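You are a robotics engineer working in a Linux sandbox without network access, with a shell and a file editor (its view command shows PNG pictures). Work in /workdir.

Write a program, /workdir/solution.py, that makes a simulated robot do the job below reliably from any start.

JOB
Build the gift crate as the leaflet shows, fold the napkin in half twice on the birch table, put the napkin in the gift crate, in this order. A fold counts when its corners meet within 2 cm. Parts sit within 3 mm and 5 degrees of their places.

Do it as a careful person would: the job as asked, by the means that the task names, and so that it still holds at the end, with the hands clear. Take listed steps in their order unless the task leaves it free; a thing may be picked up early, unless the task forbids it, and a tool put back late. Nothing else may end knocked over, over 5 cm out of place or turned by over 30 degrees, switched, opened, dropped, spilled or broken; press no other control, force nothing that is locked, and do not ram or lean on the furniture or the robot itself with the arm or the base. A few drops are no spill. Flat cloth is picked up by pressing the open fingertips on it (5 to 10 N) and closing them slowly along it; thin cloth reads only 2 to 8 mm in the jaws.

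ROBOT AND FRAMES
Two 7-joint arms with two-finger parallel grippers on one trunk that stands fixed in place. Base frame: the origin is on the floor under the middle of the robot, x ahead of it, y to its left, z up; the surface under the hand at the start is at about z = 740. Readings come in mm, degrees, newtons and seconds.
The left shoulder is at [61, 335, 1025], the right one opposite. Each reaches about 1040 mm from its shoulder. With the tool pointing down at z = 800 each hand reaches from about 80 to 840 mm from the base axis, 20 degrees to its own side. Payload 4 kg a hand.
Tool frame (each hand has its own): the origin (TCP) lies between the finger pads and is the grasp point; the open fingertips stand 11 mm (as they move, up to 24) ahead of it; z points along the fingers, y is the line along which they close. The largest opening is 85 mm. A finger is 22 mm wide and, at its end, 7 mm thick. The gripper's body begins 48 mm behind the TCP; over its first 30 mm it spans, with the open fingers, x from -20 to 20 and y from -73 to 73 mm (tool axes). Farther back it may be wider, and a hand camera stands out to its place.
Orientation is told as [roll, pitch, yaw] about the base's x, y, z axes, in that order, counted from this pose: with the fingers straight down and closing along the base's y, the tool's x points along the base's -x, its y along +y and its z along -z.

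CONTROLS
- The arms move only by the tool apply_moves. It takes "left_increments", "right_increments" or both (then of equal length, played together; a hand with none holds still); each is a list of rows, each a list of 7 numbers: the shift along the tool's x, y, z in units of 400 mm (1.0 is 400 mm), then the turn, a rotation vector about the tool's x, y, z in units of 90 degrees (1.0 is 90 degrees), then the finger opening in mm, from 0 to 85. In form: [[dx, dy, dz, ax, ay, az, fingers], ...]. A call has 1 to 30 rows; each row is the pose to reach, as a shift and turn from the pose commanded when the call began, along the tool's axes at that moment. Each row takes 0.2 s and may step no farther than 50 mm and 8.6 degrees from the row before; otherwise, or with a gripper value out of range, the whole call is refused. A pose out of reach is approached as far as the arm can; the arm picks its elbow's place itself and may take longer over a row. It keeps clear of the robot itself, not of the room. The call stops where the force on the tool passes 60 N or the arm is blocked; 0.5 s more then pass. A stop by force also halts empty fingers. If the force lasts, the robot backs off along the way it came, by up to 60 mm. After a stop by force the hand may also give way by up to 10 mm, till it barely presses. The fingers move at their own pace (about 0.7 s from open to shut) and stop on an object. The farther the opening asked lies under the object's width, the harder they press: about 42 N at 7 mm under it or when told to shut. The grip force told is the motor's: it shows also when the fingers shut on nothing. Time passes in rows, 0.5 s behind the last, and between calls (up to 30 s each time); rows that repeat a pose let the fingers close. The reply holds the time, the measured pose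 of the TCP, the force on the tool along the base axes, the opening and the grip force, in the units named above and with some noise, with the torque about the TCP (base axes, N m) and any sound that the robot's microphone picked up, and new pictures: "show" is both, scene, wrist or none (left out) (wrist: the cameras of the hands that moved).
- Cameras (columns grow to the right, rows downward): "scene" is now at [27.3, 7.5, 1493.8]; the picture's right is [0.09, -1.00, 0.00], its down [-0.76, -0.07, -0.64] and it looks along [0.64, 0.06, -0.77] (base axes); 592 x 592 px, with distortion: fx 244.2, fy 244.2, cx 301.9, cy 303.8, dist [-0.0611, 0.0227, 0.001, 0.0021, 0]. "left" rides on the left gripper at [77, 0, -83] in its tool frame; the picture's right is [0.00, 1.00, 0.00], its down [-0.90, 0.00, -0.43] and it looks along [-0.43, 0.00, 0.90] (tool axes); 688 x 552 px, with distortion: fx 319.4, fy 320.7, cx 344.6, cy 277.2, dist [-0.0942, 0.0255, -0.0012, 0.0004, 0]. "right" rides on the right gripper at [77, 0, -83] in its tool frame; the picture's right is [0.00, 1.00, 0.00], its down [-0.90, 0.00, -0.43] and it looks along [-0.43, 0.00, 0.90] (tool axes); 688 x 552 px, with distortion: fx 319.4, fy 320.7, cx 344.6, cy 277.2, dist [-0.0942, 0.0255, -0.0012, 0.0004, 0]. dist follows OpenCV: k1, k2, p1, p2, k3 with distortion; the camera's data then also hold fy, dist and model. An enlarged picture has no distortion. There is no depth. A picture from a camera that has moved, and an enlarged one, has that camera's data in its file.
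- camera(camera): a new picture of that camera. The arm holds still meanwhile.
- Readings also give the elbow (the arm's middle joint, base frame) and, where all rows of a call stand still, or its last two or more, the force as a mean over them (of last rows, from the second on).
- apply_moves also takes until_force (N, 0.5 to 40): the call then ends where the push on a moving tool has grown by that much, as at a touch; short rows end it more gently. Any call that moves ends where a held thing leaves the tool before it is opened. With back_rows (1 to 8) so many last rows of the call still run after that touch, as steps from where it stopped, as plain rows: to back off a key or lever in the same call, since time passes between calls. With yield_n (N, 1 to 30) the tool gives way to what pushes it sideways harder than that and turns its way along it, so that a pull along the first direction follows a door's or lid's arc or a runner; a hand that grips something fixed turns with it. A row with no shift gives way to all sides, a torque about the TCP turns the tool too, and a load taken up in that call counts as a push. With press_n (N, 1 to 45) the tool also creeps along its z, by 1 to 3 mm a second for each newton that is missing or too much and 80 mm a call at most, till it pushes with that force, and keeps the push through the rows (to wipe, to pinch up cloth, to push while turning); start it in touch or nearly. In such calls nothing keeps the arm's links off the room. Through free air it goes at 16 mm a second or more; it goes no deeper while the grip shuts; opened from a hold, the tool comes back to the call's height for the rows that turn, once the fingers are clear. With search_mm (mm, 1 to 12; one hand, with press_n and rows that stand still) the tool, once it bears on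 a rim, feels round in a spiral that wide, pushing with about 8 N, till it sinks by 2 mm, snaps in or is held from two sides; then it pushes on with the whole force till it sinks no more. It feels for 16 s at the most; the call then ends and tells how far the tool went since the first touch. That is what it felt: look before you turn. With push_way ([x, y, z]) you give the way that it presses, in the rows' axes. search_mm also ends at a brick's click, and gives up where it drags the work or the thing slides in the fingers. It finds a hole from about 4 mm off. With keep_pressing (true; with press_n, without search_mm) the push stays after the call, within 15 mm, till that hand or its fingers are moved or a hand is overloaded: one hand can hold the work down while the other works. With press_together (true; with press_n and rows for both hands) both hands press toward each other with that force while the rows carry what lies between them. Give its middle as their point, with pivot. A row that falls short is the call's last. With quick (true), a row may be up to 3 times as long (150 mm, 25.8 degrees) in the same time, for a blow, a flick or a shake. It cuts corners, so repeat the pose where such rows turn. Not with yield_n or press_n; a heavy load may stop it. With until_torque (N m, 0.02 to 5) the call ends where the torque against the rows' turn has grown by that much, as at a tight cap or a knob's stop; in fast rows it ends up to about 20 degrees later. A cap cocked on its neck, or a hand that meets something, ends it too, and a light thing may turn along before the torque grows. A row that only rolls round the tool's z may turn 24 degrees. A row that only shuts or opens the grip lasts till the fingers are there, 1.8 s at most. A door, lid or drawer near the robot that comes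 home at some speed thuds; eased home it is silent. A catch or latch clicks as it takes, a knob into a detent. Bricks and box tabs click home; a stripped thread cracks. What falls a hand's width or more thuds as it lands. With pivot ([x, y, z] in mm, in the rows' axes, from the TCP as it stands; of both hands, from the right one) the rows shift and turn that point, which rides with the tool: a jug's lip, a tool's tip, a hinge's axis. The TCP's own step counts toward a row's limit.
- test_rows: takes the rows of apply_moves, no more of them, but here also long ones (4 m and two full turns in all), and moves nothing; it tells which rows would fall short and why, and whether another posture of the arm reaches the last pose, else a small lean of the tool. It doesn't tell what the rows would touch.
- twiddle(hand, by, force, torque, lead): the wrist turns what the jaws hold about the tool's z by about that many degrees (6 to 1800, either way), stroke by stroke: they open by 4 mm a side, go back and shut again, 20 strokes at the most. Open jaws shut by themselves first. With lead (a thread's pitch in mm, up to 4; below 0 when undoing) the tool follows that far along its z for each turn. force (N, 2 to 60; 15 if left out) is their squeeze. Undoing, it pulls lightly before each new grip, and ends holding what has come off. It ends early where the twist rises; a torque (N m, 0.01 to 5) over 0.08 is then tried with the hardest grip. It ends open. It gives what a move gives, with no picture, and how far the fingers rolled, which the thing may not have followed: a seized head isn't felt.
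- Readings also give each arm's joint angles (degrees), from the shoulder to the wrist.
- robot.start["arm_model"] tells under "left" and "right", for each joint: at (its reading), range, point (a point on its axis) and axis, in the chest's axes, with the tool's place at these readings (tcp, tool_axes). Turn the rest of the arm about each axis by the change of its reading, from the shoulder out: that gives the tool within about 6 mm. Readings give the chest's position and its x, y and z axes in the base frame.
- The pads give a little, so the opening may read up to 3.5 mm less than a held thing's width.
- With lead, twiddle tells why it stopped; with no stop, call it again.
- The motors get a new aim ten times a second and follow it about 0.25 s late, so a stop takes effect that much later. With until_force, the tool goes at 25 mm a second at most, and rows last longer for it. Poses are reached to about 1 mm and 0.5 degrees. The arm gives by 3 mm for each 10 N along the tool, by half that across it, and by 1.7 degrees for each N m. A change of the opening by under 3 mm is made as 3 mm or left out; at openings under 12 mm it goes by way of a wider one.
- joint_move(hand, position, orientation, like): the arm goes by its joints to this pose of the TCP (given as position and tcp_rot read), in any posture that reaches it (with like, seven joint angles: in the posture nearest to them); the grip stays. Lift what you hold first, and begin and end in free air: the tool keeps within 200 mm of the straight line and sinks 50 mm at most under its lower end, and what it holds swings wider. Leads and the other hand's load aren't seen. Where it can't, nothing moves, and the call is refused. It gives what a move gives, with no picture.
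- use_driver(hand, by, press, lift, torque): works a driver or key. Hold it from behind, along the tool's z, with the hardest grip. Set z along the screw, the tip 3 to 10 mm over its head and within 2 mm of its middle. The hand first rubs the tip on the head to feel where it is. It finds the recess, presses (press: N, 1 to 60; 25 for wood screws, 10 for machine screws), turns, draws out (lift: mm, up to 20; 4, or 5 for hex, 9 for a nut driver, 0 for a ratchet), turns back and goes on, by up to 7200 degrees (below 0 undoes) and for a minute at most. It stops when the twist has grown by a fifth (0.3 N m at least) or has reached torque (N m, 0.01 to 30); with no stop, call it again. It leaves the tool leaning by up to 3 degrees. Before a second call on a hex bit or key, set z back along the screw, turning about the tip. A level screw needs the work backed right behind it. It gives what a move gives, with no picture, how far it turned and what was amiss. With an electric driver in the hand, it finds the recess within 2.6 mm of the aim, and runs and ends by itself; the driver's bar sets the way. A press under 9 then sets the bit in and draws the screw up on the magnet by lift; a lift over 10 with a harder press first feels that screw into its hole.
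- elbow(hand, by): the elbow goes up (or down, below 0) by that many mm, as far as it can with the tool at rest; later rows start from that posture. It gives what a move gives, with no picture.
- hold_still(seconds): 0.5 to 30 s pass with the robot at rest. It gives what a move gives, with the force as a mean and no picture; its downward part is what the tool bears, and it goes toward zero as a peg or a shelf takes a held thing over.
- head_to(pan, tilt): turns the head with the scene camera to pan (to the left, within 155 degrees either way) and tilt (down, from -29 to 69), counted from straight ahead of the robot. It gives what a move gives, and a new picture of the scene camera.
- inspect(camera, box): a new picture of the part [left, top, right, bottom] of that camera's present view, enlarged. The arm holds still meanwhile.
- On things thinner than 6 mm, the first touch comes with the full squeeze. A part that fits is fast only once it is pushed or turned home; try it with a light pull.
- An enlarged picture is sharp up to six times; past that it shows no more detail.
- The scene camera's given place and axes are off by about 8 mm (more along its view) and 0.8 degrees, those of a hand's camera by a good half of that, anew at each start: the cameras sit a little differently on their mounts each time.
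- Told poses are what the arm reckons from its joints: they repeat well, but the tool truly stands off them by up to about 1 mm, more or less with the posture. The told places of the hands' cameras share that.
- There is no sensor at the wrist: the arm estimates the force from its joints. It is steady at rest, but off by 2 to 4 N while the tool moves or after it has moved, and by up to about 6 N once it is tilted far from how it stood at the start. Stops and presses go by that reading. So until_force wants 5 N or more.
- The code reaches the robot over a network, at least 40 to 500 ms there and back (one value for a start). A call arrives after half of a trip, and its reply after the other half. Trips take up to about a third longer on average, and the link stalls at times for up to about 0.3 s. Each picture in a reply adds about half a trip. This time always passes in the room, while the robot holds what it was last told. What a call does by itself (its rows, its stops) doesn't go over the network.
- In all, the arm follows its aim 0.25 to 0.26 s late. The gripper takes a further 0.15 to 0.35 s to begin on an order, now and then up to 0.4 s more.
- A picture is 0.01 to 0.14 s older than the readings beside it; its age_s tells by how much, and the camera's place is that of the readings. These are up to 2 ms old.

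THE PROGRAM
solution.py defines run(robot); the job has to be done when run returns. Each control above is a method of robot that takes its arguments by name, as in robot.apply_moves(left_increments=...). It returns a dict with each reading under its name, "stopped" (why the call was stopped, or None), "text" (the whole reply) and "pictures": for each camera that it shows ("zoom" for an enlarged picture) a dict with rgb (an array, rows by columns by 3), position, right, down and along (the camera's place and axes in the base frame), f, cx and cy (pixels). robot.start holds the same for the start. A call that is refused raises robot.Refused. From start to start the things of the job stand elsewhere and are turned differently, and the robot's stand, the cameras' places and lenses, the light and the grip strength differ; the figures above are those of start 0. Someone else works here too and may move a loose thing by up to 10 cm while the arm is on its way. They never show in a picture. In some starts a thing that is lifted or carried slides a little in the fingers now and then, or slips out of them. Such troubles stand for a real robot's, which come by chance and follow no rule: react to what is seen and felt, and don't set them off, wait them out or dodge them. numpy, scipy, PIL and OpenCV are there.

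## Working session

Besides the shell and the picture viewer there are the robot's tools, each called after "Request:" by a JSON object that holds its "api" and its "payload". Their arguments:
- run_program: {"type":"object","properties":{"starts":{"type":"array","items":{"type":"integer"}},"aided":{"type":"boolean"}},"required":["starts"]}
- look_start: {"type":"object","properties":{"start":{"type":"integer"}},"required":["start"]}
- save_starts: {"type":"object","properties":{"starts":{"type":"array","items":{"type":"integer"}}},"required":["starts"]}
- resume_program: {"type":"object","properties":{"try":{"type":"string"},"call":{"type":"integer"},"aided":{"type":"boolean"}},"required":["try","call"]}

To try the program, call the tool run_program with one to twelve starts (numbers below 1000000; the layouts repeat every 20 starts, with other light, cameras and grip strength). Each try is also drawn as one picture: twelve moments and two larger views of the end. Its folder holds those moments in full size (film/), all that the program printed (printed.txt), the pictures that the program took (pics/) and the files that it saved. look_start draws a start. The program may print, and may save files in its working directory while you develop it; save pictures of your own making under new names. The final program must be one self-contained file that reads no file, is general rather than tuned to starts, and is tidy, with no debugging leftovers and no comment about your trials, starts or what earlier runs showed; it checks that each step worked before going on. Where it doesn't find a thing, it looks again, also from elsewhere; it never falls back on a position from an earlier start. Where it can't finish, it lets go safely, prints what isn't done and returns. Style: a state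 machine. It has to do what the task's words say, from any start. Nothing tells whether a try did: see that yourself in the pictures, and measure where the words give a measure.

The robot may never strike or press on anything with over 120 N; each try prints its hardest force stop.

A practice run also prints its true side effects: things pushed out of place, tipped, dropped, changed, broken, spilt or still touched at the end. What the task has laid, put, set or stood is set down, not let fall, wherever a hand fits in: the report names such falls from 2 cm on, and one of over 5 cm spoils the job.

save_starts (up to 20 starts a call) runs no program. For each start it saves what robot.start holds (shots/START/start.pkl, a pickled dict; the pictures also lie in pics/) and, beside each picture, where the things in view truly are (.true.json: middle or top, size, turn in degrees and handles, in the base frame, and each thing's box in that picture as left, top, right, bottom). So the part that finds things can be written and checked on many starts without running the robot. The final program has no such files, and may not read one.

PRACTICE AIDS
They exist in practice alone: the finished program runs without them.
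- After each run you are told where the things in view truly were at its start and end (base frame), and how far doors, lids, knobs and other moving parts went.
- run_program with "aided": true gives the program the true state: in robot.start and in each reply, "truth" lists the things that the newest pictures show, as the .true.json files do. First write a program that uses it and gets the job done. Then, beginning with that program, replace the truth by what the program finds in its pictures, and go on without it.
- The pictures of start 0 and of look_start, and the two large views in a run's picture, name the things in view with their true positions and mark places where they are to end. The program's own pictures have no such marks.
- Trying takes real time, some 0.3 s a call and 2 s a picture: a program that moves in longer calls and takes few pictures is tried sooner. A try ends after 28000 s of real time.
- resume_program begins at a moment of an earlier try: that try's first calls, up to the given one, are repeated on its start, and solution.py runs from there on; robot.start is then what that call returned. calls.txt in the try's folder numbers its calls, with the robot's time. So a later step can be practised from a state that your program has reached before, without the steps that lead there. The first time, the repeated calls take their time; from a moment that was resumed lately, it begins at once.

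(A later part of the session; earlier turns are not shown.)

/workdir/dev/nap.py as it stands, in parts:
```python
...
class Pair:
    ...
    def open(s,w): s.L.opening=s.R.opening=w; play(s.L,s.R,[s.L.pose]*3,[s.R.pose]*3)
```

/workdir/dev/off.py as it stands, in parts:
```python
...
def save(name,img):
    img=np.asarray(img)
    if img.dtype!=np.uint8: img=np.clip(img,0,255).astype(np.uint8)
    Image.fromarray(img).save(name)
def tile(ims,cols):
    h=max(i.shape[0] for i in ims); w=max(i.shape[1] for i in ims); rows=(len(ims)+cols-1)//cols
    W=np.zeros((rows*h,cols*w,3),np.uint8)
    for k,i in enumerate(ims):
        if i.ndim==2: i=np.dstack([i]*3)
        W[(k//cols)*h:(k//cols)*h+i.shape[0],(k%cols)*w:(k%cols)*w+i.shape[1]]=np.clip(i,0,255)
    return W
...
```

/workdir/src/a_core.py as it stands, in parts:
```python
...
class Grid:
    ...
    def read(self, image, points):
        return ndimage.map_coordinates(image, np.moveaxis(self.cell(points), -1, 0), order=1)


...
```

```bash
cd /workdir; for r in 122_start243 113_start222; do echo == $r; sed -n '/MARK built/,$p' runs/$r/log.txt | cut -c1-230; ls runs/$r/pics | grep left.png | tail -14 | tr '\n' ' '; done; cat dev/off.py
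```

```text
== 122_start243
MARK built 428.9
cast [ 0.01 -0.06]
pegs [-0.8   1.4  -0.14  0.33  0.34 -0.6   0.67  0.64 -0.02 -0.14]
mount L [-0.8   1.4  -0.14  0.33  0.34 -0.6 ] 0.2987461343955786
edges 202.0 590.347727523066 305.34772752306606
- draw_out
tray [672.12 363.68 755.95] -4.5 0.802012528691973 cloth [ 3.92 -4.51  6.  ] 2.5642688931265 23631.0
snatch 2.0
- spread_near
survey 57847 12 (4, 4) [368. 342. 742.] -4 272 229 T[[312, 453, 741], [213, 233, 741], [523, 266, 742], [541, 405, 741]] d03=234 d12=312 all=370
hands gap 55.90526984937193
dragged [array([235., 447., 743.]), array([236., 164., 741.])]
- spread_far
survey 75156 47 (7, 8) [341. 317. 742.] 7 280 283 T[[246, 442, 741], [216, 144, 741], [515, 257, 742], [492, 463, 741]] d03=247 d12=320 all=422
hands gap 31.365295325106956
dragged [array([521., 447., 741.]), array([520., 165., 741.])]
- pinch_middle
survey 89183 63 (8, 8) [389. 299. 742.] 1 301 301 T[[258, 450, 741], [225, 148, 741], [540, 151, 746], [535, 467, 741]] d03=278 d12=315 all=445
MARK flat 563.1
hem [1.   0.01 0.  ] -0.021199703216552734 0.12149763107299805
hem [-0.01  1.    0.  ] 0.1009988784790039 0.011866569519042969
pinch at [[379.5, 439.7], [378.5, 164.2]]
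hands gap 61.41667680435677
still 0 0
pinch [2.0, 2.0] T[[237, 463, 741], [243, 143, 741], [534, 150, 744], [520, 469, 741]] d03=283 d12=291 all=431
- lay_half
carried [379. 303. 926.  90. 289.] [2.0, 2.0] T[[383, 469, 781], [362, 154, 778], [386, 152, 781], [383, 463, 781]] d03=6 d12=24 all=317
carried [187. 230. 925.  90. 289.] [2.0, 2.0] T[[189, 396, 782], [177, 80, 782], [197, 79, 785], [193, 389, 780]] d03=8 d12=20 all=317
carried [464. 230. 746.  90. 289.] [1.6, 2.0] 
FOLDED 1
- pinch_half
survey 43937 32 (4, 8) [402. 229. 743.] -3 149 304 T[[327, 397, 742], [320, 77, 741], [328, 73, 741], [325, 387, 741]] d03=10 d12=9 all=324
MARK half 627.1
top length 70.56970430263941
top length 63.31177154622775
hem [0.04 1.   0.  ] 0.11108732223510742 0.01499176025390625
ends [array([394.95, 387.78, 742.95]), array([376.45,  75.2 , 742.95])] recess 2.6
still 0 0
plough 3.6 [378.4 100.1 740.8] T[[324, 393, 742], [334, 74, 744], [343, 78, 741], [325, 386, 741]] d03=7 d12=10 all=319
- lay_quarter
over 3.2 T[[324, 393, 742], [350, 327, 760], [355, 334, 759], [325, 387, 741]] d03=6 d12=9 all=73
QUARTER T[[324, 393, 742], [342, 401, 755], [351, 389, 756], [325, 387, 741]] d03=6 d12=15 all=31
- smooth_quarter
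survey 19807 2 (1, 2) [404. 311. 745.] -7 141 140 T[[324, 393, 742], [342, 401, 755], [351, 389, 756], [325, 387, 741]] d03=6 d12=15 all=31
patted 1 T[[323, 393, 742], [340, 405, 746], [354, 388, 753], [325, 387, 741]] d03=6 d12=23 all=33
- pinch_quarter
survey 20438 6 (2, 3) [404. 313. 745.] -8 139 152 T[[323, 393, 742], [340, 405, 746], [354, 388, 753], [325, 387, 741]] d03=6 d12=23 all=33
MARK quarter 682.4
still 0 0
plough 8.4 [386.9 277.4 741.4] T[[326, 397, 742], [344, 408, 745], [356, 387, 753], [328, 390, 741]] d03=7 d12=25 all=33
- lay_in_crate
hang 8.4 T[[331, 378, 793], [337, 394, 797], [355, 410, 816], [341, 369, 790]] d03=14 d12=31 all=51
refind [ 4.4  -1.25  0.  ] 1.5 0.5555555555555556
down 8.4 T[[296, -64, 754], [308, -63, 758], [323, -77, 758], [306, -63, 754]] d03=10 d12=21 all=30
IN T[[296, -63, 754], [308, -62, 758], [323, -76, 758], [306, -63, 754]] d03=10 d12=21 all=30 [ 389.81 -133.65  750.95] 6.185040973633247
- check_crate
END T[[296, -63, 754], [308, -62, 758], [323, -76, 758], [306, -63, 754]] d03=10 d12=21 all=30
361_left.png 364_left.png 377_left.png 396_left.png 416_left.png 422_left.png 448_left.png 451_left.png 470_left.png 483_left.png 486_left.png 499_left.png 507_left.png 509_left.png == 113_start222
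MARK built 553.2
cast [ 0.04 -0.05]
pegs [-6.44  2.89 -6.27 -0.35 -0.02  0.11 -0.51  1.13 -0.11 -0.03]
mount L [-6.44  2.89 -6.27 -0.35 -0.02  0.11] 0.42050218191093336
edges 201.0 690.2331379471491 335
- draw_out
tray [661.55 434.19 755.66] -7.5 0.7882470403398787 cloth [ 3.68 -4.05  6.  ] 2.5829319485629716 23532.0
snatch 2.2
- spread_near
survey 59926 28 (6, 6) [377. 388. 742.] -1 293 214 T[[300, 496, 741], [233, 255, 741], [535, 313, 741], [543, 490, 741]] d03=243 d12=308 all=389
hands gap 54.05834247087776
dragged [array([235., 477., 742.]), array([234., 194., 742.])]
- spread_far
survey 74539 48 (8, 8) [341. 357. 742.] 9 295 269 T[[238, 487, 741], [217, 175, 741], [512, 303, 742], [490, 507, 741]] d03=253 d12=322 all=430
hands gap 40.59337722950444
dragged [array([519., 478., 741.]), array([519., 197., 742.])]
- pinch_middle
survey 90416 64 (8, 8) [389. 330. 742.] 1 302 305 T[[222, 486, 741], [224, 179, 741], [540, 179, 746], [536, 498, 741]] d03=314 d12=316 all=446
MARK flat 717.5
hem [1.   0.02 0.  ] -0.0030031204223632812 0.12763500213623047
hem [-0.02  1.    0.  ] 0.0908207893371582 -0.0002579689025878906
pinch at [[379.7, 472.4], [376.5, 194.4]]
hands gap 64.02283091612499
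still 0 0
pinch [2.5, 3.2] T[[239, 494, 741], [238, 176, 741], [531, 179, 744], [522, 500, 741]] d03=283 d12=293 all=431
- lay_half
carried [378. 335. 927.  89. 290.] [2.5, 1.1] T[[389, 497, 781], [361, 182, 781], [382, 195, 753], [395, 510, 782]] d03=14 d12=37 all=330
carried [186. 324. 925.  90. 290.] [2.5, 1.1] T[[193, 488, 782], [170, 172, 783], [188, 184, 754], [200, 500, 783]] d03=14 d12=36 all=329
carried [463. 324. 746.  90. 290.] [2.5, 1.1] 
FOLDED 1
- pinch_half
survey 47617 33 (5, 8) [391. 323. 743.] 0 164 302 T[[323, 486, 742], [327, 170, 741], [306, 178, 741], [327, 495, 743]] d03=10 d12=22 all=325
MARK half 796.7
top length 64.57461332132998
top length 60.62827343952969
hem [-0.  1.  0.] 0.08590555191040039 0.023284912109375
ends [array([386.9 , 484.2 , 742.66]), array([380.68, 175.17, 742.66])] recess -2.8
still 0 0
plough 4.3 [381.5 197.2 740.4] T[[322, 481, 742], [342, 170, 743], [326, 173, 746], [326, 491, 743]] d03=11 d12=17 all=321
- lay_quarter
over 4.0 T[[322, 481, 742], [342, 424, 763], [329, 424, 760], [326, 491, 743]] d03=11 d12=13 all=72
QUARTER T[[322, 481, 742], [333, 500, 748], [317, 484, 748], [326, 491, 743]] d03=11 d12=23 all=23
- smooth_quarter
survey 22038 6 (2, 3) [388. 409. 745.] 1 159 142 T[[322, 481, 742], [333, 500, 748], [317, 484, 748], [326, 491, 743]] d03=11 d12=23 all=23
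patted 1 T[[321, 480, 742], [334, 498, 748], [316, 481, 744], [325, 490, 743]] d03=11 d12=25 all=25
- pinch_quarter
survey 22282 6 (2, 3) [388. 408. 745.] 1 159 141 T[[321, 480, 742], [334, 498, 748], [316, 481, 744], [325, 490, 743]] d03=11 d12=25 all=25
MARK quarter 869.5
still 0 0
plough 5.0 [436.3 403.8 741.3] T[[324, 480, 742], [335, 497, 748], [318, 480, 744], [328, 490, 743]] d03=11 d12=24 all=24
- lay_in_crate
hang 3.6 T[[346, 467, 795], [328, 492, 814], [328, 481, 805], [347, 468, 782]] d03=13 d12=14 all=44
refind [-3.51 -1.77  0.  ] 0.0 0.7575603988435534
down 3.6 T[[500, 31, 753], [516, 12, 757], [509, 28, 754], [494, 47, 755]] d03=17 d12=18 all=41
IN T[[500, 31, 753], [516, 12, 757], [509, 28, 754], [494, 47, 755]] d03=17 d12=18 all=41 [410.97 -23.77 750.66] -11.912349012489514
- check_crate
END T[[500, 31, 753], [516, 12, 757], [509, 28, 754], [494, 47, 755]] d03=17 d12=18 all=41
376_left.png 378_left.png 380_left.png 393_left.png 414_left.png 437_left.png 443_left.png 468_left.png 471_left.png 490_left.png 503_left.png 506_left.png 520_left.png 528_left.png import json,glob,os,pickle,sys,time
import numpy as np
from PIL import Image
def loadpic(png):
    d=json.load(open(png[:-4]+'.json')); d['rgb']=np.array(Image.open(png).convert('RGB')); return d
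def pics(run,kind='*'): return sorted(glob.glob(f'runs/{run}/pics/*_{kind}.png'))
def truth(s): return json.load(open(f'shots/{s%20}/pics/000_scene.true.json'))['things']
for f in sorted(glob.glob('src/*.py')): exec(compile(open(f).read(),f,'exec'))
np.set_printoptions(precision=2,suppress=True,linewidth=200)
def save(name,img):
    img=np.asarray(img)
    if img.dtype!=np.uint8: img=np.clip(img,0,255).astype(np.uint8)
    Image.fromarray(img).save(name)
def tile(ims,cols):
    h=max(i.shape[0] for i in ims); w=max(i.shape[1] for i in ims); rows=(len(ims)+cols-1)//cols
    W=np.zeros((rows*h,cols*w,3),np.uint8)
    for k,i in enumerate(ims):
        if i.ndim==2: i=np.dstack([i]*3)
        W[(k//cols)*h:(k//cols)*h+i.shape[0],(k%cols)*w:(k%cols)*w+i.shape[1]]=np.clip(i,0,255)
    return W
import re
def run_mount(run):
    for l in open(f'runs/{run}/log.txt'):
        if l.startswith('mount'): return np.array(re.findall(r'-?\d+\.?\d*',l[l.index('['):l.index(']')]),float)
def run_start(run): return int(run.split('start')[1])
def runs_of(*n): return [os.path.basename(d) for k in n for d in sorted(glob.glob(f'runs/{k:03d}_start*'))]
def tslat(t):
    c=np.array(t['centre'])+UP*4.8; return Slat(t['name'].split()[0],[c+heading(t['yaw'])*104*e for e in (-1,1)])
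def tcrate(s):
    c=[t for t in truth(s) if t['name']=='gift crate' and 'centre' in t][0]; return Crate(at_height(c['centre'],751),c['yaw']+90)
def tstand(s):
    l=[t for t in truth(s) if t['name']=='crate leaflet'][0]; a=l['yaw']+90
    return Stand(at_height(np.array(l['centre'])-heading(a)*93-heading(a+90)*210,740),a)
def tool_of(v):
    told=np.column_stack([v.picture[k] for k in ("right","down","along")])
    a=np.radians(25.5); C=np.array([[0,1,0],[-np.cos(a),0,-np.sin(a)],[-np.sin(a),0,np.cos(a)]]).T
    axes=told@C.T; return np.array(v.picture['position'])-axes@[77,0,-83],axes
def held_pics(run):
    m=run_mount(run); P=pics(run,'right'); cast=colour_cast(View(loadpic(P[2]),m),tstand(run_start(run))); out=[]
    for p in P:
        z=json.load(open(p[:-4]+'.json'))['position'][2]
        if 885<z<945:
            v=View(loadpic(p),m,cast); pos,ax=tool_of(v); v.name=p
            for c in ('purple','orange'):
                if paint(v,pos+np.array([[x,y,17] for x in (30,50,70) for y in (-5,5)])@ax.T,c).mean()>0.8: out.append((v,(pos,ax),c))
    return out
def logvec(run,key):
    for l in open(f'runs/{run}/log.txt'):
        if l.startswith(key): return np.array(re.findall(r'-?\d+\.?\d*',l[l.index('['):l.index(']')]),float)
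def lviews(run,kind='left'): 
    out=[]
    for p in pics(run,kind):
        v=View(loadpic(p),logvec(run,'mount L'),logvec(run,'cast')); v.name=p; out.append(v)
    return out
def up(img): return img[::-1,::-1]
```

```bash
cd /workdir; rm -f v/a.png; python3 - <<'F'
exec(open('dev/off.py').read())
ims=[]
for r,ns in (('122_start243',(422,451,486,499)),('113_start222',(443,471,506,520))):
    for n in ns:
        im=Image.open(f'runs/{r}/pics/{n}_left.png').convert('RGB'); ims.append(np.array(im.resize((500,401))))
save('v/a.png',tile(ims,4))
F
```

```text
(no output)
```

View /workdir/v/a.png

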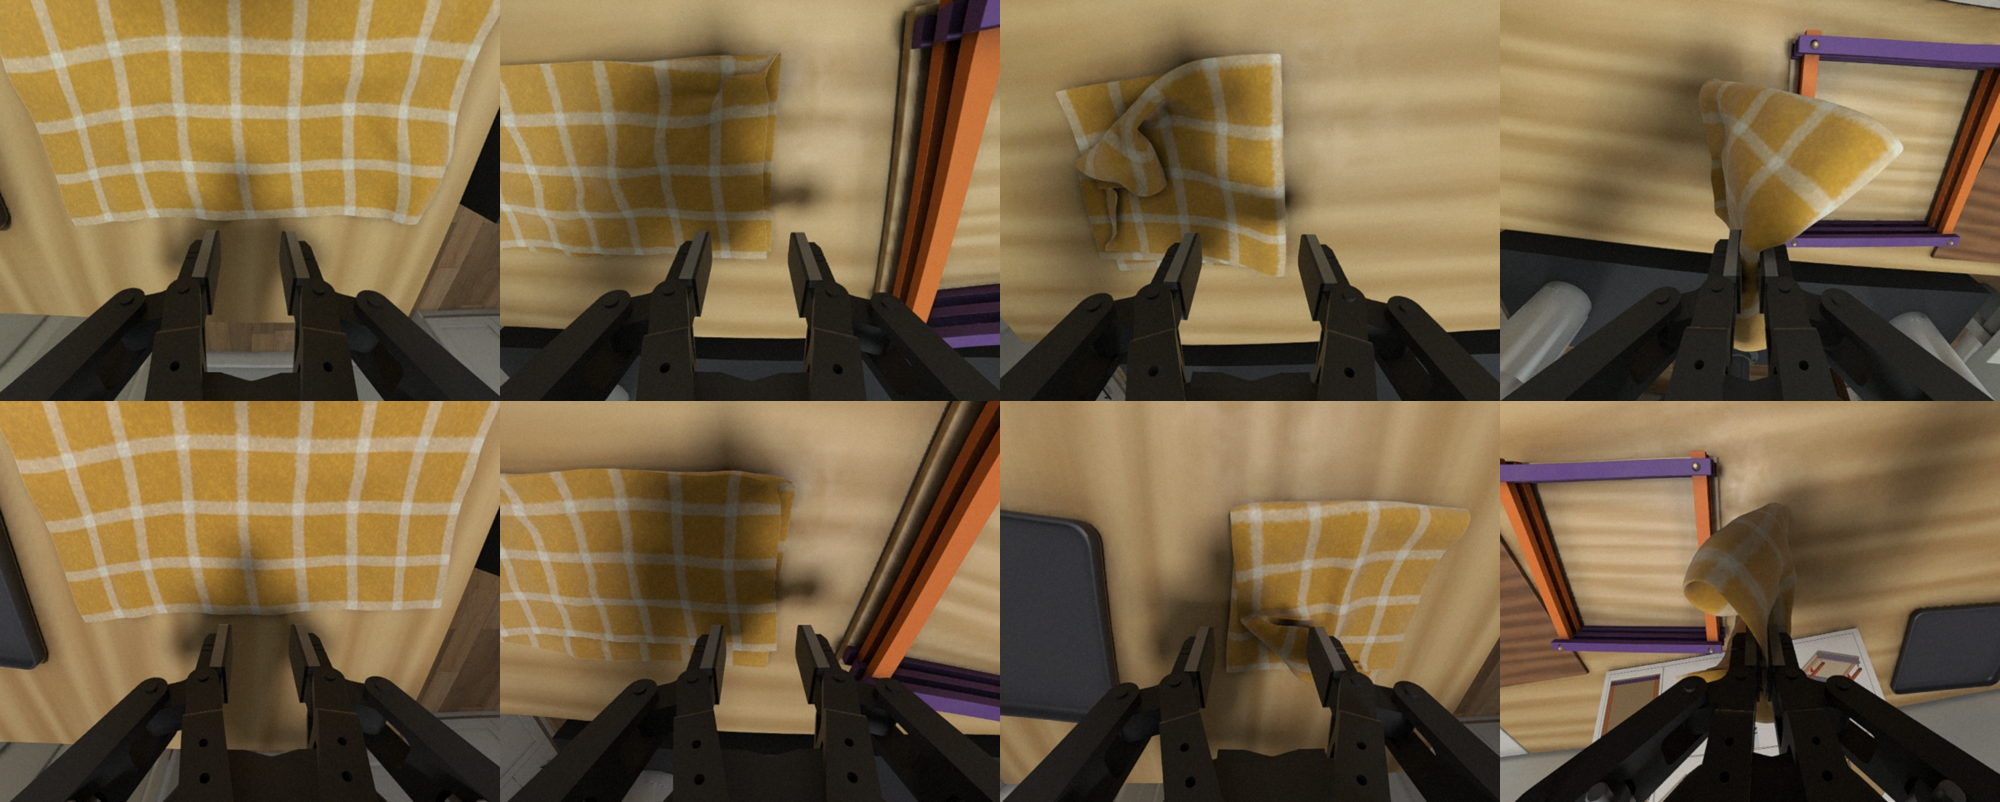

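```bash
cd /workdir; ls dev; cat dev/e64.py; cat dev/lib55.py | head -60; grep -h "^pinch\|^one\|^grab" runs/0[4-9]*/log.txt | awk '{print $1,$2,$3,$4}' | grep -v "pinch at" | sort | uniq -c | sort -rn | head -30
```

```text
at
bare.py
base.py
bs
cs
e1.py
e10.py
e11.py
e12.py
e13.py
e14.py
e15.py
e16.py
e17.py
e18.py
e19.py
e2.py
e20.py
e21.py
e22.py
e23.py
e24.py
e25.py
e26.py
e27.py
e28.py
e29.py
e3.py
e30.py
e31.py
e32.py
e33.py
e34.py
e34a.py
e35a.py
e36a.py
e37a.py
e38a.py
e4.py
e40a.py
e41.py
e42.py
e43.py
e44.py
e45.py
e46.py
e47.py
e48.py
e49.py
e5.py
e50.py
e51.py
e52.py
e53.py
e54.py
e55.py
e56.py
e57.py
e58.py
e59.py
e6.py
e60.py
e61.py
e62.py
e63.py
e64.py
e7.py
e8.py
e9.py
evar.py
full
held.pkl
lastpics.py
layouts.py
lg
lib26.py
lib28.py
lib30.py
lib31.py
lib34.py
lib38.py
lib40.py
lib51.py
lib53.py
lib54.py
lib55.py
m.py
mark
mk
mkv.sh
mounts.pkl
nap.py
none.py
o2.py
odd.sh
off.py
old
ortho.py
ov.py
plan_all.py
rl
rs
s2
see
sh
sub.py
t1.py
t10.py
t11.py
t12.py
t13.py
t14.py
t15.py
t16.py
t17.py
t18.py
t19.py
t2.py
t20.py
t21.py
t3.py
t4.py
t5.py
t6.py
t7.py
t8.py
t9.py
util.py
uv.py
var
@resumed
def run(w,f,robot):
    globals().update(V); dbg('VAR',V); to_crate(f,robot); f.look_at(w.crate.middle,90,160); dbg('END',tl())
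def stroke(f,start,shift,press=3,opening=0,yaw=90,base=None):
    L=f.left; pose=L.within_reach(start,tool_axes(yaw),fingertip_reach(opening))
    f.travel(L,raised(pose,70),opening); L.go(raised(pose,22),step=15); L.feel(*raised(pose,-6),5); z=L.tip[2]
    L.command([L.pose]*3+L.path([(L.position+shift,L.axes)],3)+[(L.position+shift,L.axes)]*2,press_n=press)
    z2=L.tip[2]; L.go(raised(L.pose,70),step=12); f.look_at(start,90,160); dbg('dressed',shift.round(),press,opening,round(z-start[2],1),round(z2-start[2],1),tl())
def to_crate(f,robot):
    C=corners(robot); f.half=Cloth.__new__(Cloth); f.half.aside=heading(90); f.left_end=at_height(C.mean(0)+[75,0,0],740)
    s=f.pinch_quarter()
    while s.__name__=='pinch_quarter': s=s()
    s()
      3 pinch before T[[321, 395,
      3 pinch [2.0, 2.0] T[[242,
      2 pinch [array([386., 417., 741.]),
      2 pinch [2.4, 2.4] T[[245,
      2 pinch [2.0, 2.0] T[[246,
      2 pinch [2.0, 2.0] T[[243,
      2 pinch [1.6, 2.0] T[[263,
      1 pinch [array([590., 269., 743.]),
      1 pinch [array([541., 144., 743.]),
      1 pinch [array([509., 323., 743.]),
      1 pinch [array([507., 265., 742.]),
      1 pinch [array([506., 262., 743.]),
      1 pinch [array([502., 157., 744.]),
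      1 pinch [array([502., 133., 742.]),
      1 pinch [array([495., 130., 742.]),
      1 pinch [array([494., 295., 742.]),
      1 pinch [array([494., 131., 743.]),
      1 pinch [array([482., 134., 742.]),
      1 pinch [array([476., 149., 743.]),
      1 pinch [array([471., 135., 742.]),
      1 pinch [array([387., 412., 741.]),
      1 pinch [array([386., 416., 741.]),
      1 pinch [array([373., 418., 741.]),
      1 pinch [array([320., 225., 741.]),
      1 pinch [array([290., 457., 742.]),
      1 pinch [9.7, 2.4] T[[486,
      1 pinch [8.6, 3.5] T[[431,
      1 pinch [8.4] T[[474, 395,
      1 pinch [8.4, 7.6] T[[427,
      1 pinch [8.2, 3.1] T[[427,
```

```bash
cd /workdir; for d in runs/0[4-9]*; do if [ -f $d/log.txt ] && grep -q "d03=[0-9] \|d03=1[0-9] " $d/log.txt; then n=$(grep -c "^pinch \[" $d/log.txt); echo -n "${d#runs/}:$n "; fi; done; echo; grep -l "pinch(" dev/e*.py | tr '\n' ' '
```

```text
044_start114:2 045_start114:2 046_start114:2 048_start114:1 049_start114:1 050_start114:2 051_start114:1 052_start114:3 053_start121:4 053_start123:6 053_start128:4 053_start138:5 059_start123:2 062_start123:2 063_start123:0 064_start123:1 067_start123:1 068_start123:1 069_start123:1 070_start123:0 071_start123:1 072_start123:1 073_start123:1 074_start123:1 075_start123:2 076_start123:1 077_start123:1 078_start123:1 079_start123:1 081_start123:1 082_start123:1 083_start121:1 083_start123:2 083_start126:1 083_start132:1 083_start135:2 083_start138:1 084_start105:1 084_start111:3 084_start117:3 084_start121:2 084_start132:2 084_start138:3 085_start132:1 086_start126:1 087_start132:0 088_start132:0 089_start132:0 090_start132:0 091_start132:1 092_start132:0 093_start160:1 093_start162:1 093_start163:1 093_start166:1 093_start167:1 093_start169:1 093_start170:1 093_start171:1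 093_start172:1 093_start174:1 093_start176:1 094_start169:0 095_start160:1 095_start161:1 095_start162:1 095_start163:1 095_start166:1 095_start167:1 095_start169:1 095_start170:1 095_start171:1 095_start172:1 095_start174:1 095_start176:1 096_start160:1 096_start161:1 096_start162:1 096_start163:1 096_start166:1 096_start167:1 096_start169:1 096_start170:1 096_start171:1 096_start172:1 096_start174:1 096_start176:1 097_start160:1 097_start161:1 097_start162:1 097_start166:1 097_start167:1 097_start169:1 097_start170:1 097_start171:1 097_start172:1 097_start174:1 097_start176:1 099_start167:0 
dev/e11.py dev/e12.py dev/e14.py dev/e19.py dev/e21.py dev/e22.py dev/e23.py dev/e24.py dev/e25.py dev/e26.py dev/e27.py dev/e28.py dev/e3.py dev/e31.py dev/e32.py dev/e33.py dev/e34.py dev/e8.py dev/e9.py 
```

```bash
cd /workdir; for d in runs/04[4-9]* runs/05* runs/06* runs/07*; do grep -H "^pinch \[" $d/log.txt 2>/dev/null| cut -c6-140; done | head -70; cat dev/lib38.py | head -40
```

```text
044_start114/log.txt:pinch [array([386., 417., 741.]), array([382., 123., 741.])] 2.1 2.1 T[[505, 355, 746], [514, 130, 743], [382, 113
044_start114/log.txt:pinch [array([502., 133., 742.]), array([381., 139., 744.])] 4.0 4.8 T[[530, 421, 743], [514, 110, 741], [518, 131
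045_start114/log.txt:pinch [array([471., 135., 742.]), array([381., 139., 744.])] 1.5 2.9 T[[530, 421, 743], [510, 128, 748], [498, 135
045_start114/log.txt:pinch [array([494., 295., 742.]), array([361., 317., 743.])] 10.4 2.5 T[[542, 420, 742], [402, 299, 776], [523, 40
046_start114/log.txt:pinch [array([476., 149., 743.]), array([385., 154., 744.])] 4.8 3.2 T[[529, 419, 743], [517, 134, 741], [494, 127
046_start114/log.txt:pinch [array([509., 323., 743.]), array([384., 330., 745.])] 4.8 2.5 T[[540, 427, 742], [523, 354, 758], [504, 369
048_start114/log.txt:pinch [array([482., 134., 742.]), array([384., 139., 744.])] 1.1 2.1 T[[530, 421, 743], [515, 106, 741], [514, 119
049_start114/log.txt:pinch [array([507., 265., 742.]), array([397., 268., 744.])] 10.4 8.0 T[[532, 404, 743], [512, 118, 741], [510, 14
050_start114/log.txt:pinch [array([506., 262., 743.]), array([398., 263., 744.])] 6.5 9.1 T[[532, 406, 743], [516, 118, 741], [513, 116
050_start114/log.txt:pinch [array([502., 157., 744.]), array([391., 163., 744.])] 5.1 4.4 T[[535, 291, 742], [499, 291, 741], [518, 258
051_start114/log.txt:pinch [array([494., 131., 743.]), array([387., 131., 744.])] 6.8 4.0 T[[528, 408, 743], [518, 118, 740], [516, 115
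052_start114/log.txt:pinch [array([387., 412., 741.]), array([383., 128., 741.])] 2.1 2.1 T[[497, 354, 746], [502, 130, 743], [373, 109
052_start114/log.txt:pinch [array([541., 144., 743.]), array([460., 141., 745.])] 4.0 10.4 T[[381, 403, 742], [429, 127, 741], [453, 12
052_start114/log.txt:pinch [array([590., 269., 743.]), array([512., 254., 744.])] 2.1 2.5 T[[545, 126, 741], [536, 292, 748], [495, 192
053_start121/log.txt:pinch [7.7] T[[464, 596, 741], [523, 416, 766], [676, 355, 745], [711, 529, 745]] d03=256 d12=166 all=321
053_start121/log.txt:pinch [4.8, 1.9] T[[321, 418, 741], [329, 270, 741], [560, 322, 741], [570, 529, 745]] d03=273 d12=237 all=354
053_start121/log.txt:pinch [1.6, 1.6] T[[415, 422, 746], [419, 227, 742], [279, 217, 740], [300, 529, 740]] d03=157 d12=140 all=325
053_start121/log.txt:pinch [3.8, 6.4] T[[445, 492, 743], [425, 202, 740], [427, 210, 741], [432, 487, 755]] d03=18 d12=8 all=291
053_start123/log.txt:pinch [4.8] T[[505, 505, 741], [592, 307, 752], [747, 267, 745], [759, 444, 745]] d03=261 d12=160 all=339
053_start123/log.txt:pinch [8.0, 6.4] T[[366, 447, 754], [333, 189, 743], [539, 188, 741], [617, 389, 745]] d03=258 d12=206 all=347
053_start123/log.txt:pinch [2.0, 3.6] T[[399, 475, 748], [417, 185, 752], [347, 189, 747], [284, 411, 743]] d03=132 d12=70 all=291
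053_start123/log.txt:pinch [1.6, 2.0] T[[276, 451, 742], [288, 166, 762], [433, 215, 745], [432, 446, 744]] d03=156 d12=154 all=315
053_start123/log.txt:pinch [2.0, 10.0] T[[450, 420, 756], [437, 160, 741], [439, 149, 740], [430, 436, 741]] d03=30 d12=11 all=287
053_start123/log.txt:pinch [2.0, 8.8] T[[426, 216, 753], [378, 183, 741], [290, 260, 742], [257, 207, 740]] d03=170 d12=117 all=170
053_start126/log.txt:pinch [2.7] T[[479, 364, 741], [579, 171, 747], [737, 152, 746], [734, 329, 745]] d03=257 d12=159 all=334
053_start126/log.txt:pinch [8.1, 5.9] T[[373, 341, 747], [344, 82, 751], [536, 105, 741], [599, 309, 745]] d03=228 d12=194 all=341
053_start126/log.txt:pinch [0.0, 0.0] T[[423, 433, 741], [411, 122, 749], [309, 96, 740], [303, 393, 740]] d03=126 d12=106 all=356
053_start128/log.txt:pinch [3.2] T[[462, 519, 746], [590, 330, 753], [754, 331, 745], [724, 510, 745]] d03=262 d12=164 all=347
053_start128/log.txt:pinch [2.0, 2.9] T[[334, 483, 751], [334, 202, 749], [545, 248, 741], [578, 437, 766]] d03=249 d12=216 all=339
053_start128/log.txt:pinch [2.0, 1.2] T[[423, 501, 748], [417, 184, 744], [346, 159, 740], [308, 449, 740]] d03=126 d12=75 all=351
053_start128/log.txt:pinch [10.0, 4.4] T[[467, 491, 741], [439, 202, 740], [427, 202, 741], [449, 483, 755]] d03=24 d12=12 all=292
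053_start132/log.txt:pinch [8.4] T[[474, 395, 741], [592, 207, 750], [756, 208, 745], [733, 385, 745]] d03=259 d12=164 all=338
053_start132/log.txt:pinch [8.4, 7.6] T[[427, 364, 750], [380, 95, 745], [579, 113, 741], [645, 304, 745]] d03=226 d12=200 all=337
053_start132/log.txt:pinch [1.5, 2.0] T[[477, 422, 741], [488, 114, 754], [379, 67, 740], [330, 379, 740]] d03=153 d12=120 all=368
053_start132/log.txt:pinch [6.9, 5.2] T[[497, 400, 742], [469, 109, 741], [449, 120, 741], [471, 382, 767]] d03=40 d12=23 all=292
053_start132/log.txt:pinch [9.7, 2.4] T[[486, 117, 741], [474, 148, 742], [459, 128, 742], [452, 159, 740]] d03=54 d12=25 all=54
053_start135/log.txt:pinch [4.4] T[[494, 501, 741], [658, 343, 745], [811, 383, 746], [748, 550, 745]] d03=259 d12=158 all=338
053_start135/log.txt:pinch [6.0, 2.8] T[[408, 417, 742], [381, 221, 741], [589, 251, 741], [659, 457, 745]] d03=254 d12=210 all=365
053_start135/log.txt:pinch [1.6, 1.2] T[[492, 412, 741], [469, 213, 742], [367, 177, 740], [328, 485, 740]] d03=180 d12=108 all=310
053_start135/log.txt:pinch [3.2, 5.6] T[[519, 494, 744], [481, 214, 741], [442, 226, 754], [479, 496, 760]] d03=43 d12=43 all=283
053_start135/log.txt:pinch [4.8, 6.4] T[[488, 239, 741], [458, 277, 747], [428, 265, 771], [436, 270, 740]] d03=61 d12=40 all=72
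053_start137/log.txt:pinch [4.4] T[[518, 574, 744], [532, 369, 754], [674, 284, 745], [738, 454, 745]] d03=251 d12=166 all=329
053_start137/log.txt:pinch [2.4, 2.8] T[[393, 504, 759], [343, 240, 751], [528, 262, 741], [611, 403, 745]] d03=241 d12=187 all=314
053_start137/log.txt:pinch [2.0, 4.8] T[[385, 470, 750], [388, 172, 754], [338, 168, 787], [281, 404, 745]] d03=123 d12=60 all=308
053_start137/log.txt:pinch [1.6, 5.2] T[[272, 461, 741], [290, 159, 752], [404, 177, 758], [433, 482, 742]] d03=162 d12=116 all=353
053_start138/log.txt:pinch [2.7] T[[557, 364, 741], [693, 196, 752], [858, 209, 745], [816, 382, 745]] d03=260 d12=166 all=339
053_start138/log.txt:pinch [5.9, 4.3] T[[500, 356, 746], [447, 95, 741], [638, 108, 741], [692, 300, 767]] d03=201 d12=191 all=321
053_start138/log.txt:pinch [2.0, 4.3] T[[499, 420, 741], [525, 124, 756], [420, 144, 750], [376, 374, 741]] d03=131 d12=107 all=298
053_start138/log.txt:pinch [1.6, 4.3] T[[371, 409, 749], [397, 107, 756], [532, 163, 761], [516, 384, 742]] d03=147 d12=146 all=303
053_start138/log.txt:pinch [2.3, 2.3] T[[544, 398, 742], [534, 113, 741], [543, 113, 740], [532, 401, 741]] d03=12 d12=9 all=288
059_start123/log.txt:pinch [2.0, 2.0] T[[243, 462, 741], [254, 144, 741], [530, 139, 743], [527, 461, 741]] d03=284 d12=276 all=432
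059_start123/log.txt:pinch [4.0, 6.0] T[[229, 365, 741], [419, 155, 742], [420, 136, 741], [244, 389, 741]] d03=28 d12=19 all=308
061_start123/log.txt:pinch [2.0, 2.0] T[[235, 463, 745], [239, 141, 741], [526, 142, 742], [519, 462, 741]] d03=284 d12=287 all=433
061_start123/log.txt:pinch [0.0, 2.0] T[[233, 462, 747], [241, 142, 741], [529, 140, 742], [517, 461, 741]] d03=284 d12=288 all=437
061_start123/log.txt:pinch [2.0, 2.0] T[[245, 465, 747], [238, 145, 741], [527, 136, 742], [528, 458, 741]] d03=283 d12=289 all=433
061_start123/log.txt:pinch [2.0, 2.0] T[[246, 463, 747], [238, 148, 741], [524, 137, 742], [527, 459, 741]] d03=281 d12=286 all=428
061_start123/log.txt:pinch [2.0, 2.0] T[[246, 463, 747], [239, 149, 741], [522, 138, 742], [527, 458, 741]] d03=281 d12=283 all=426
061_start137/log.txt:pinch [1.6, 1.6] T[[233, 481, 745], [234, 159, 741], [519, 149, 742], [524, 466, 741]] d03=291 d12=285 all=438
061_start137/log.txt:pinch [0.0, 1.6] T[[241, 477, 746], [224, 157, 741], [517, 139, 742], [525, 455, 741]] d03=285 d12=294 all=436
061_start137/log.txt:pinch [2.0, 1.6] T[[236, 468, 746], [231, 149, 741], [516, 135, 743], [522, 452, 741]] d03=286 d12=285 all=435
061_start137/log.txt:pinch [2.0, 4.4] T[[238, 463, 745], [243, 146, 741], [523, 135, 743], [521, 452, 741]] d03=283 d12=280 all=435
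061_start137/log.txt:pinch [2.0, 2.0] T[[238, 463, 745], [243, 146, 741], [519, 136, 744], [506, 455, 741]] d03=268 d12=276 all=431
062_start123/log.txt:pinch [2.0, 2.0] T[[243, 466, 741], [244, 146, 741], [530, 139, 743], [528, 461, 741]] d03=285 d12=286 all=435
062_start123/log.txt:pinch [0.0, 4.0] T[[297, 432, 742], [264, 156, 741], [265, 145, 741], [304, 428, 741]] d03=8 d12=11 all=289
064_start123/log.txt:pinch [3.2, 2.8] T[[242, 466, 741], [244, 146, 741], [531, 140, 743], [527, 462, 741]] d03=285 d12=287 all=436
067_start123/log.txt:pinch [6.0, 4.4] T[[329, 380, 742], [325, 89, 741], [333, 72, 741], [336, 378, 741]] d03=7 d12=19 all=308
068_start123/log.txt:pinch [4.8, 10.4] T[[324, 367, 742], [319, 105, 742], [326, 92, 741], [330, 364, 741]] d03=7 d12=15 all=275
069_start123/log.txt:pinch [5.2, 9.2] T[[326, 362, 742], [322, 110, 741], [326, 99, 741], [331, 358, 741]] d03=6 d12=12 all=263
071_start123/log.txt:pinch [3.6, 3.2] T[[318, 363, 742], [323, 101, 741], [327, 90, 741], [327, 368, 742]] d03=10 d12=12 all=278
072_start123/log.txt:pinch [2.8, 3.2] T[[326, 382, 742], [319, 95, 741], [322, 84, 741], [330, 379, 741]] d03=5 d12=11 all=298
def layout(robot):
    c=thing(robot.start,'gift crate') or thing(robot.camera(camera='scene'),'gift crate')
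    return min(LAYOUTS,key=lambda s:dist(LAYOUTS[s]['crate'][0][:2],c['centre'][:2]))
def quick(robot,fresh=True):
    w=Work(robot); w.built=0; L,R=w.left,w.right
    if fresh:
        L.rise(1060); L.go((np.array([400, 420, 1080.0]), tool_axes(40)))
        R.rise(1060); R.take_posture(np.array([450, -380, 1060.0]), -90)
    w.layout=layout(robot) if fresh else int(LAY); S=LAYOUTS[w.layout]; w.crate=Crate(*S['crate']); w.stand=Stand(*S['stand']); f=Folder(w)
    f.near_edge,f.left_edge=S['edges']; f.tray=Tray(*S['tray']); crate_end=w.crate.pegs()[:,1].max()+20; f.lane=max(crate_end+215,min(f.left_edge-285,335))
    if fresh: L.take_posture(f.over_table(430,300,320),90)
    return w,f
def scratch(body,fresh=True):
    def run(robot):
        w,f=quick(robot,fresh)
        try: body(w,f,robot)
        except (Interrupted,Trouble) as e:
            dbg('int',e); [dbg('int',st(h),h.reply[h.side+'_elbow']) for h in f.hands]
            for h in f.hands: dbg('int',[l for l in h.reply['text'].split('\n') if 'row' in l])
            for h in f.hands: h.look()
    return run
def snatch2(f,at,turned,opening,height,to):
    left=f.left; robot=f.work.robot
    ahead, aside = heading(f.tray.yaw), heading(f.tray.yaw + 90)
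    crest = f.tray.middle + ahead * at[0] + aside * at[1]
    axes = tool_axes(f.tray.yaw + turned)
    pose = left.within_reach(at_height(crest, f.work.table_z + height),axes)
    f.travel(left, raised(pose, 70), opening); left.go(pose, step=12); left.opening = 0.0
    left.note(robot.apply_moves(left_increments=[[0.0] * 6 + [float(w)] for w in (*range(opening-8,15,-8), 0, 0, 0)]))
    dbg('snatch',at,left.width,left.tip.round(),tc(robot))
    x=f.near_edge+to[0]; y=f.lane+to[1]
    f.pull(f.over_table(*crest[:2],45),f.over_table(*(crest-ahead*70)[:2],35),f.over_table(x,y,25),f.over_table(x,y,5))
    f.let_go(left,opening=40); dbg('pulled',x,y,tc(robot))
```

```bash
cd /workdir; for d in $(grep -l "has left the fingers" runs/*/log.txt); do if grep -q "napkin has left" $d; then echo $d; grep -B3 "napkin has left" $d | cut -c1-200; fi; done | tail -50; cat dev/lib51.py | head -30; bash dev/mark 113 | head -12
```

```text
runs/029_start105/log.txt
corners [array([351.  , 345.62, 741.29]), array([311.  , 151.62, 741.29])] -11.650299437537655
touch [array([368.09, 330.96, 742.32]), array([335.17, 158.07, 751.73])]
pinch [6.0, 0.0] T[[352, 311, 752], [302, 147, 741], [580, 156, 743], [623, 375, 745]] d03=279 d12=278 all=394
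INTERRUPTED the napkin has left the fingers
runs/031_start105/log.txt
survey 54586 [452.58 257.64 742.1 ] T[[332, 311, 741], [306, 156, 741], [595, 171, 743], [623, 349, 745]] d03=293 d12=289 all=371
touch [array([391.67, 344.31, 742.28]), array([362.3 , 174.21, 755.68])]
pinch [4.0, 0.0] T[[349, 332, 741], [306, 155, 741], [594, 171, 743], [601, 390, 745]] d03=259 d12=288 all=377
INTERRUPTED the napkin has left the fingers
runs/053_start126/log.txt
corners [[279.0, 399.0], [289.0, 90.0]]
touch [array([282., 385., 742.]), array([291., 104., 739.])]
pinch [0.0, 0.0] T[[423, 433, 741], [411, 122, 749], [309, 96, 740], [303, 393, 740]] d03=126 d12=106 all=356
INTERRUPTED the napkin has left the fingers
runs/061_start123/log.txt
dragged [array([523., 442., 741.]), array([524., 159., 741.])] T[[225, 459, 747], [223, 147, 741], [542, 141, 742], [540, 460, 741]] d03=315 d12=319 all=449
touch [array([340., 445., 741.]), array([343., 162., 741.])]
pinch [0.0, 2.0] T[[233, 462, 747], [241, 142, 741], [529, 140, 742], [517, 461, 741]] d03=284 d12=288 all=437
int the napkin has left the fingers
runs/061_start137/log.txt
dragged [array([519., 437., 741.]), array([512., 155., 741.])] T[[228, 473, 747], [216, 156, 741], [529, 137, 741], [537, 453, 741]] d03=310 d12=314 all=451
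touch [array([341., 445., 741.]), array([334., 168., 741.])]
pinch [0.0, 1.6] T[[241, 477, 746], [224, 157, 741], [517, 139, 742], [525, 455, 741]] d03=285 d12=294 all=436
int the napkin has left the fingers
runs/093_start171/log.txt
hands gap 53.033922155921175
plough [10.4, 12.0] [array([513.4,  82.6, 742.2]), array([390.3,  90.3, 742.4])] T[[380, 392, 744], [372, 86, 740], [377, 85, 740], [378, 386, 741]] d03=7 d12=5 all=307
carried [453. 370. 760.  -2. 123.] [1.6, 0.0] 
int the napkin has left the fingers
def resumed(body):
    def run(robot):
        w,f=restore(robot); f.fold_lane=max(w.crate.pegs()[:,1].max()+205,230)
        try: body(w,f,robot)
        except (Interrupted,Trouble) as e:
            dbg('int',e); [dbg('int',st(h)) for h in f.hands]
            for h in f.hands: dbg('int',[l for l in h.reply['text'].split('\n') if 'row' in l])
    return run
runs/113_start220: 
runs/113_start221: built=374 flat=445 half=476 quarter=509 quarter=535 
runs/113_start222: built=318 flat=388 half=418 quarter=452 
runs/113_start223: built=325 flat=394 half=425 quarter=456 quarter=478 
runs/113_start224: built=322 flat=389 half=417 quarter=449 
runs/113_start225: built=299 flat=363 half=393 quarter=427 
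runs/113_start226: built=359 flat=425 
runs/113_start227: built=299 flat=368 half=392 quarter=426 quarter=450 
runs/113_start228: built=351 built=369 flat=439 half=469 quarter=501 
runs/113_start229: built=280 flat=349 flat=383 half=410 quarter=444 
runs/113_start230: built=289 flat=358 half=389 quarter=420 quarter=445 quarter=471 quarter=497 quarter=523 quarter=549 
runs/113_start231: built=305 flat=369 flat=394 half=425 quarter=459 quarter=485 quarter=509 quarter=536 
```

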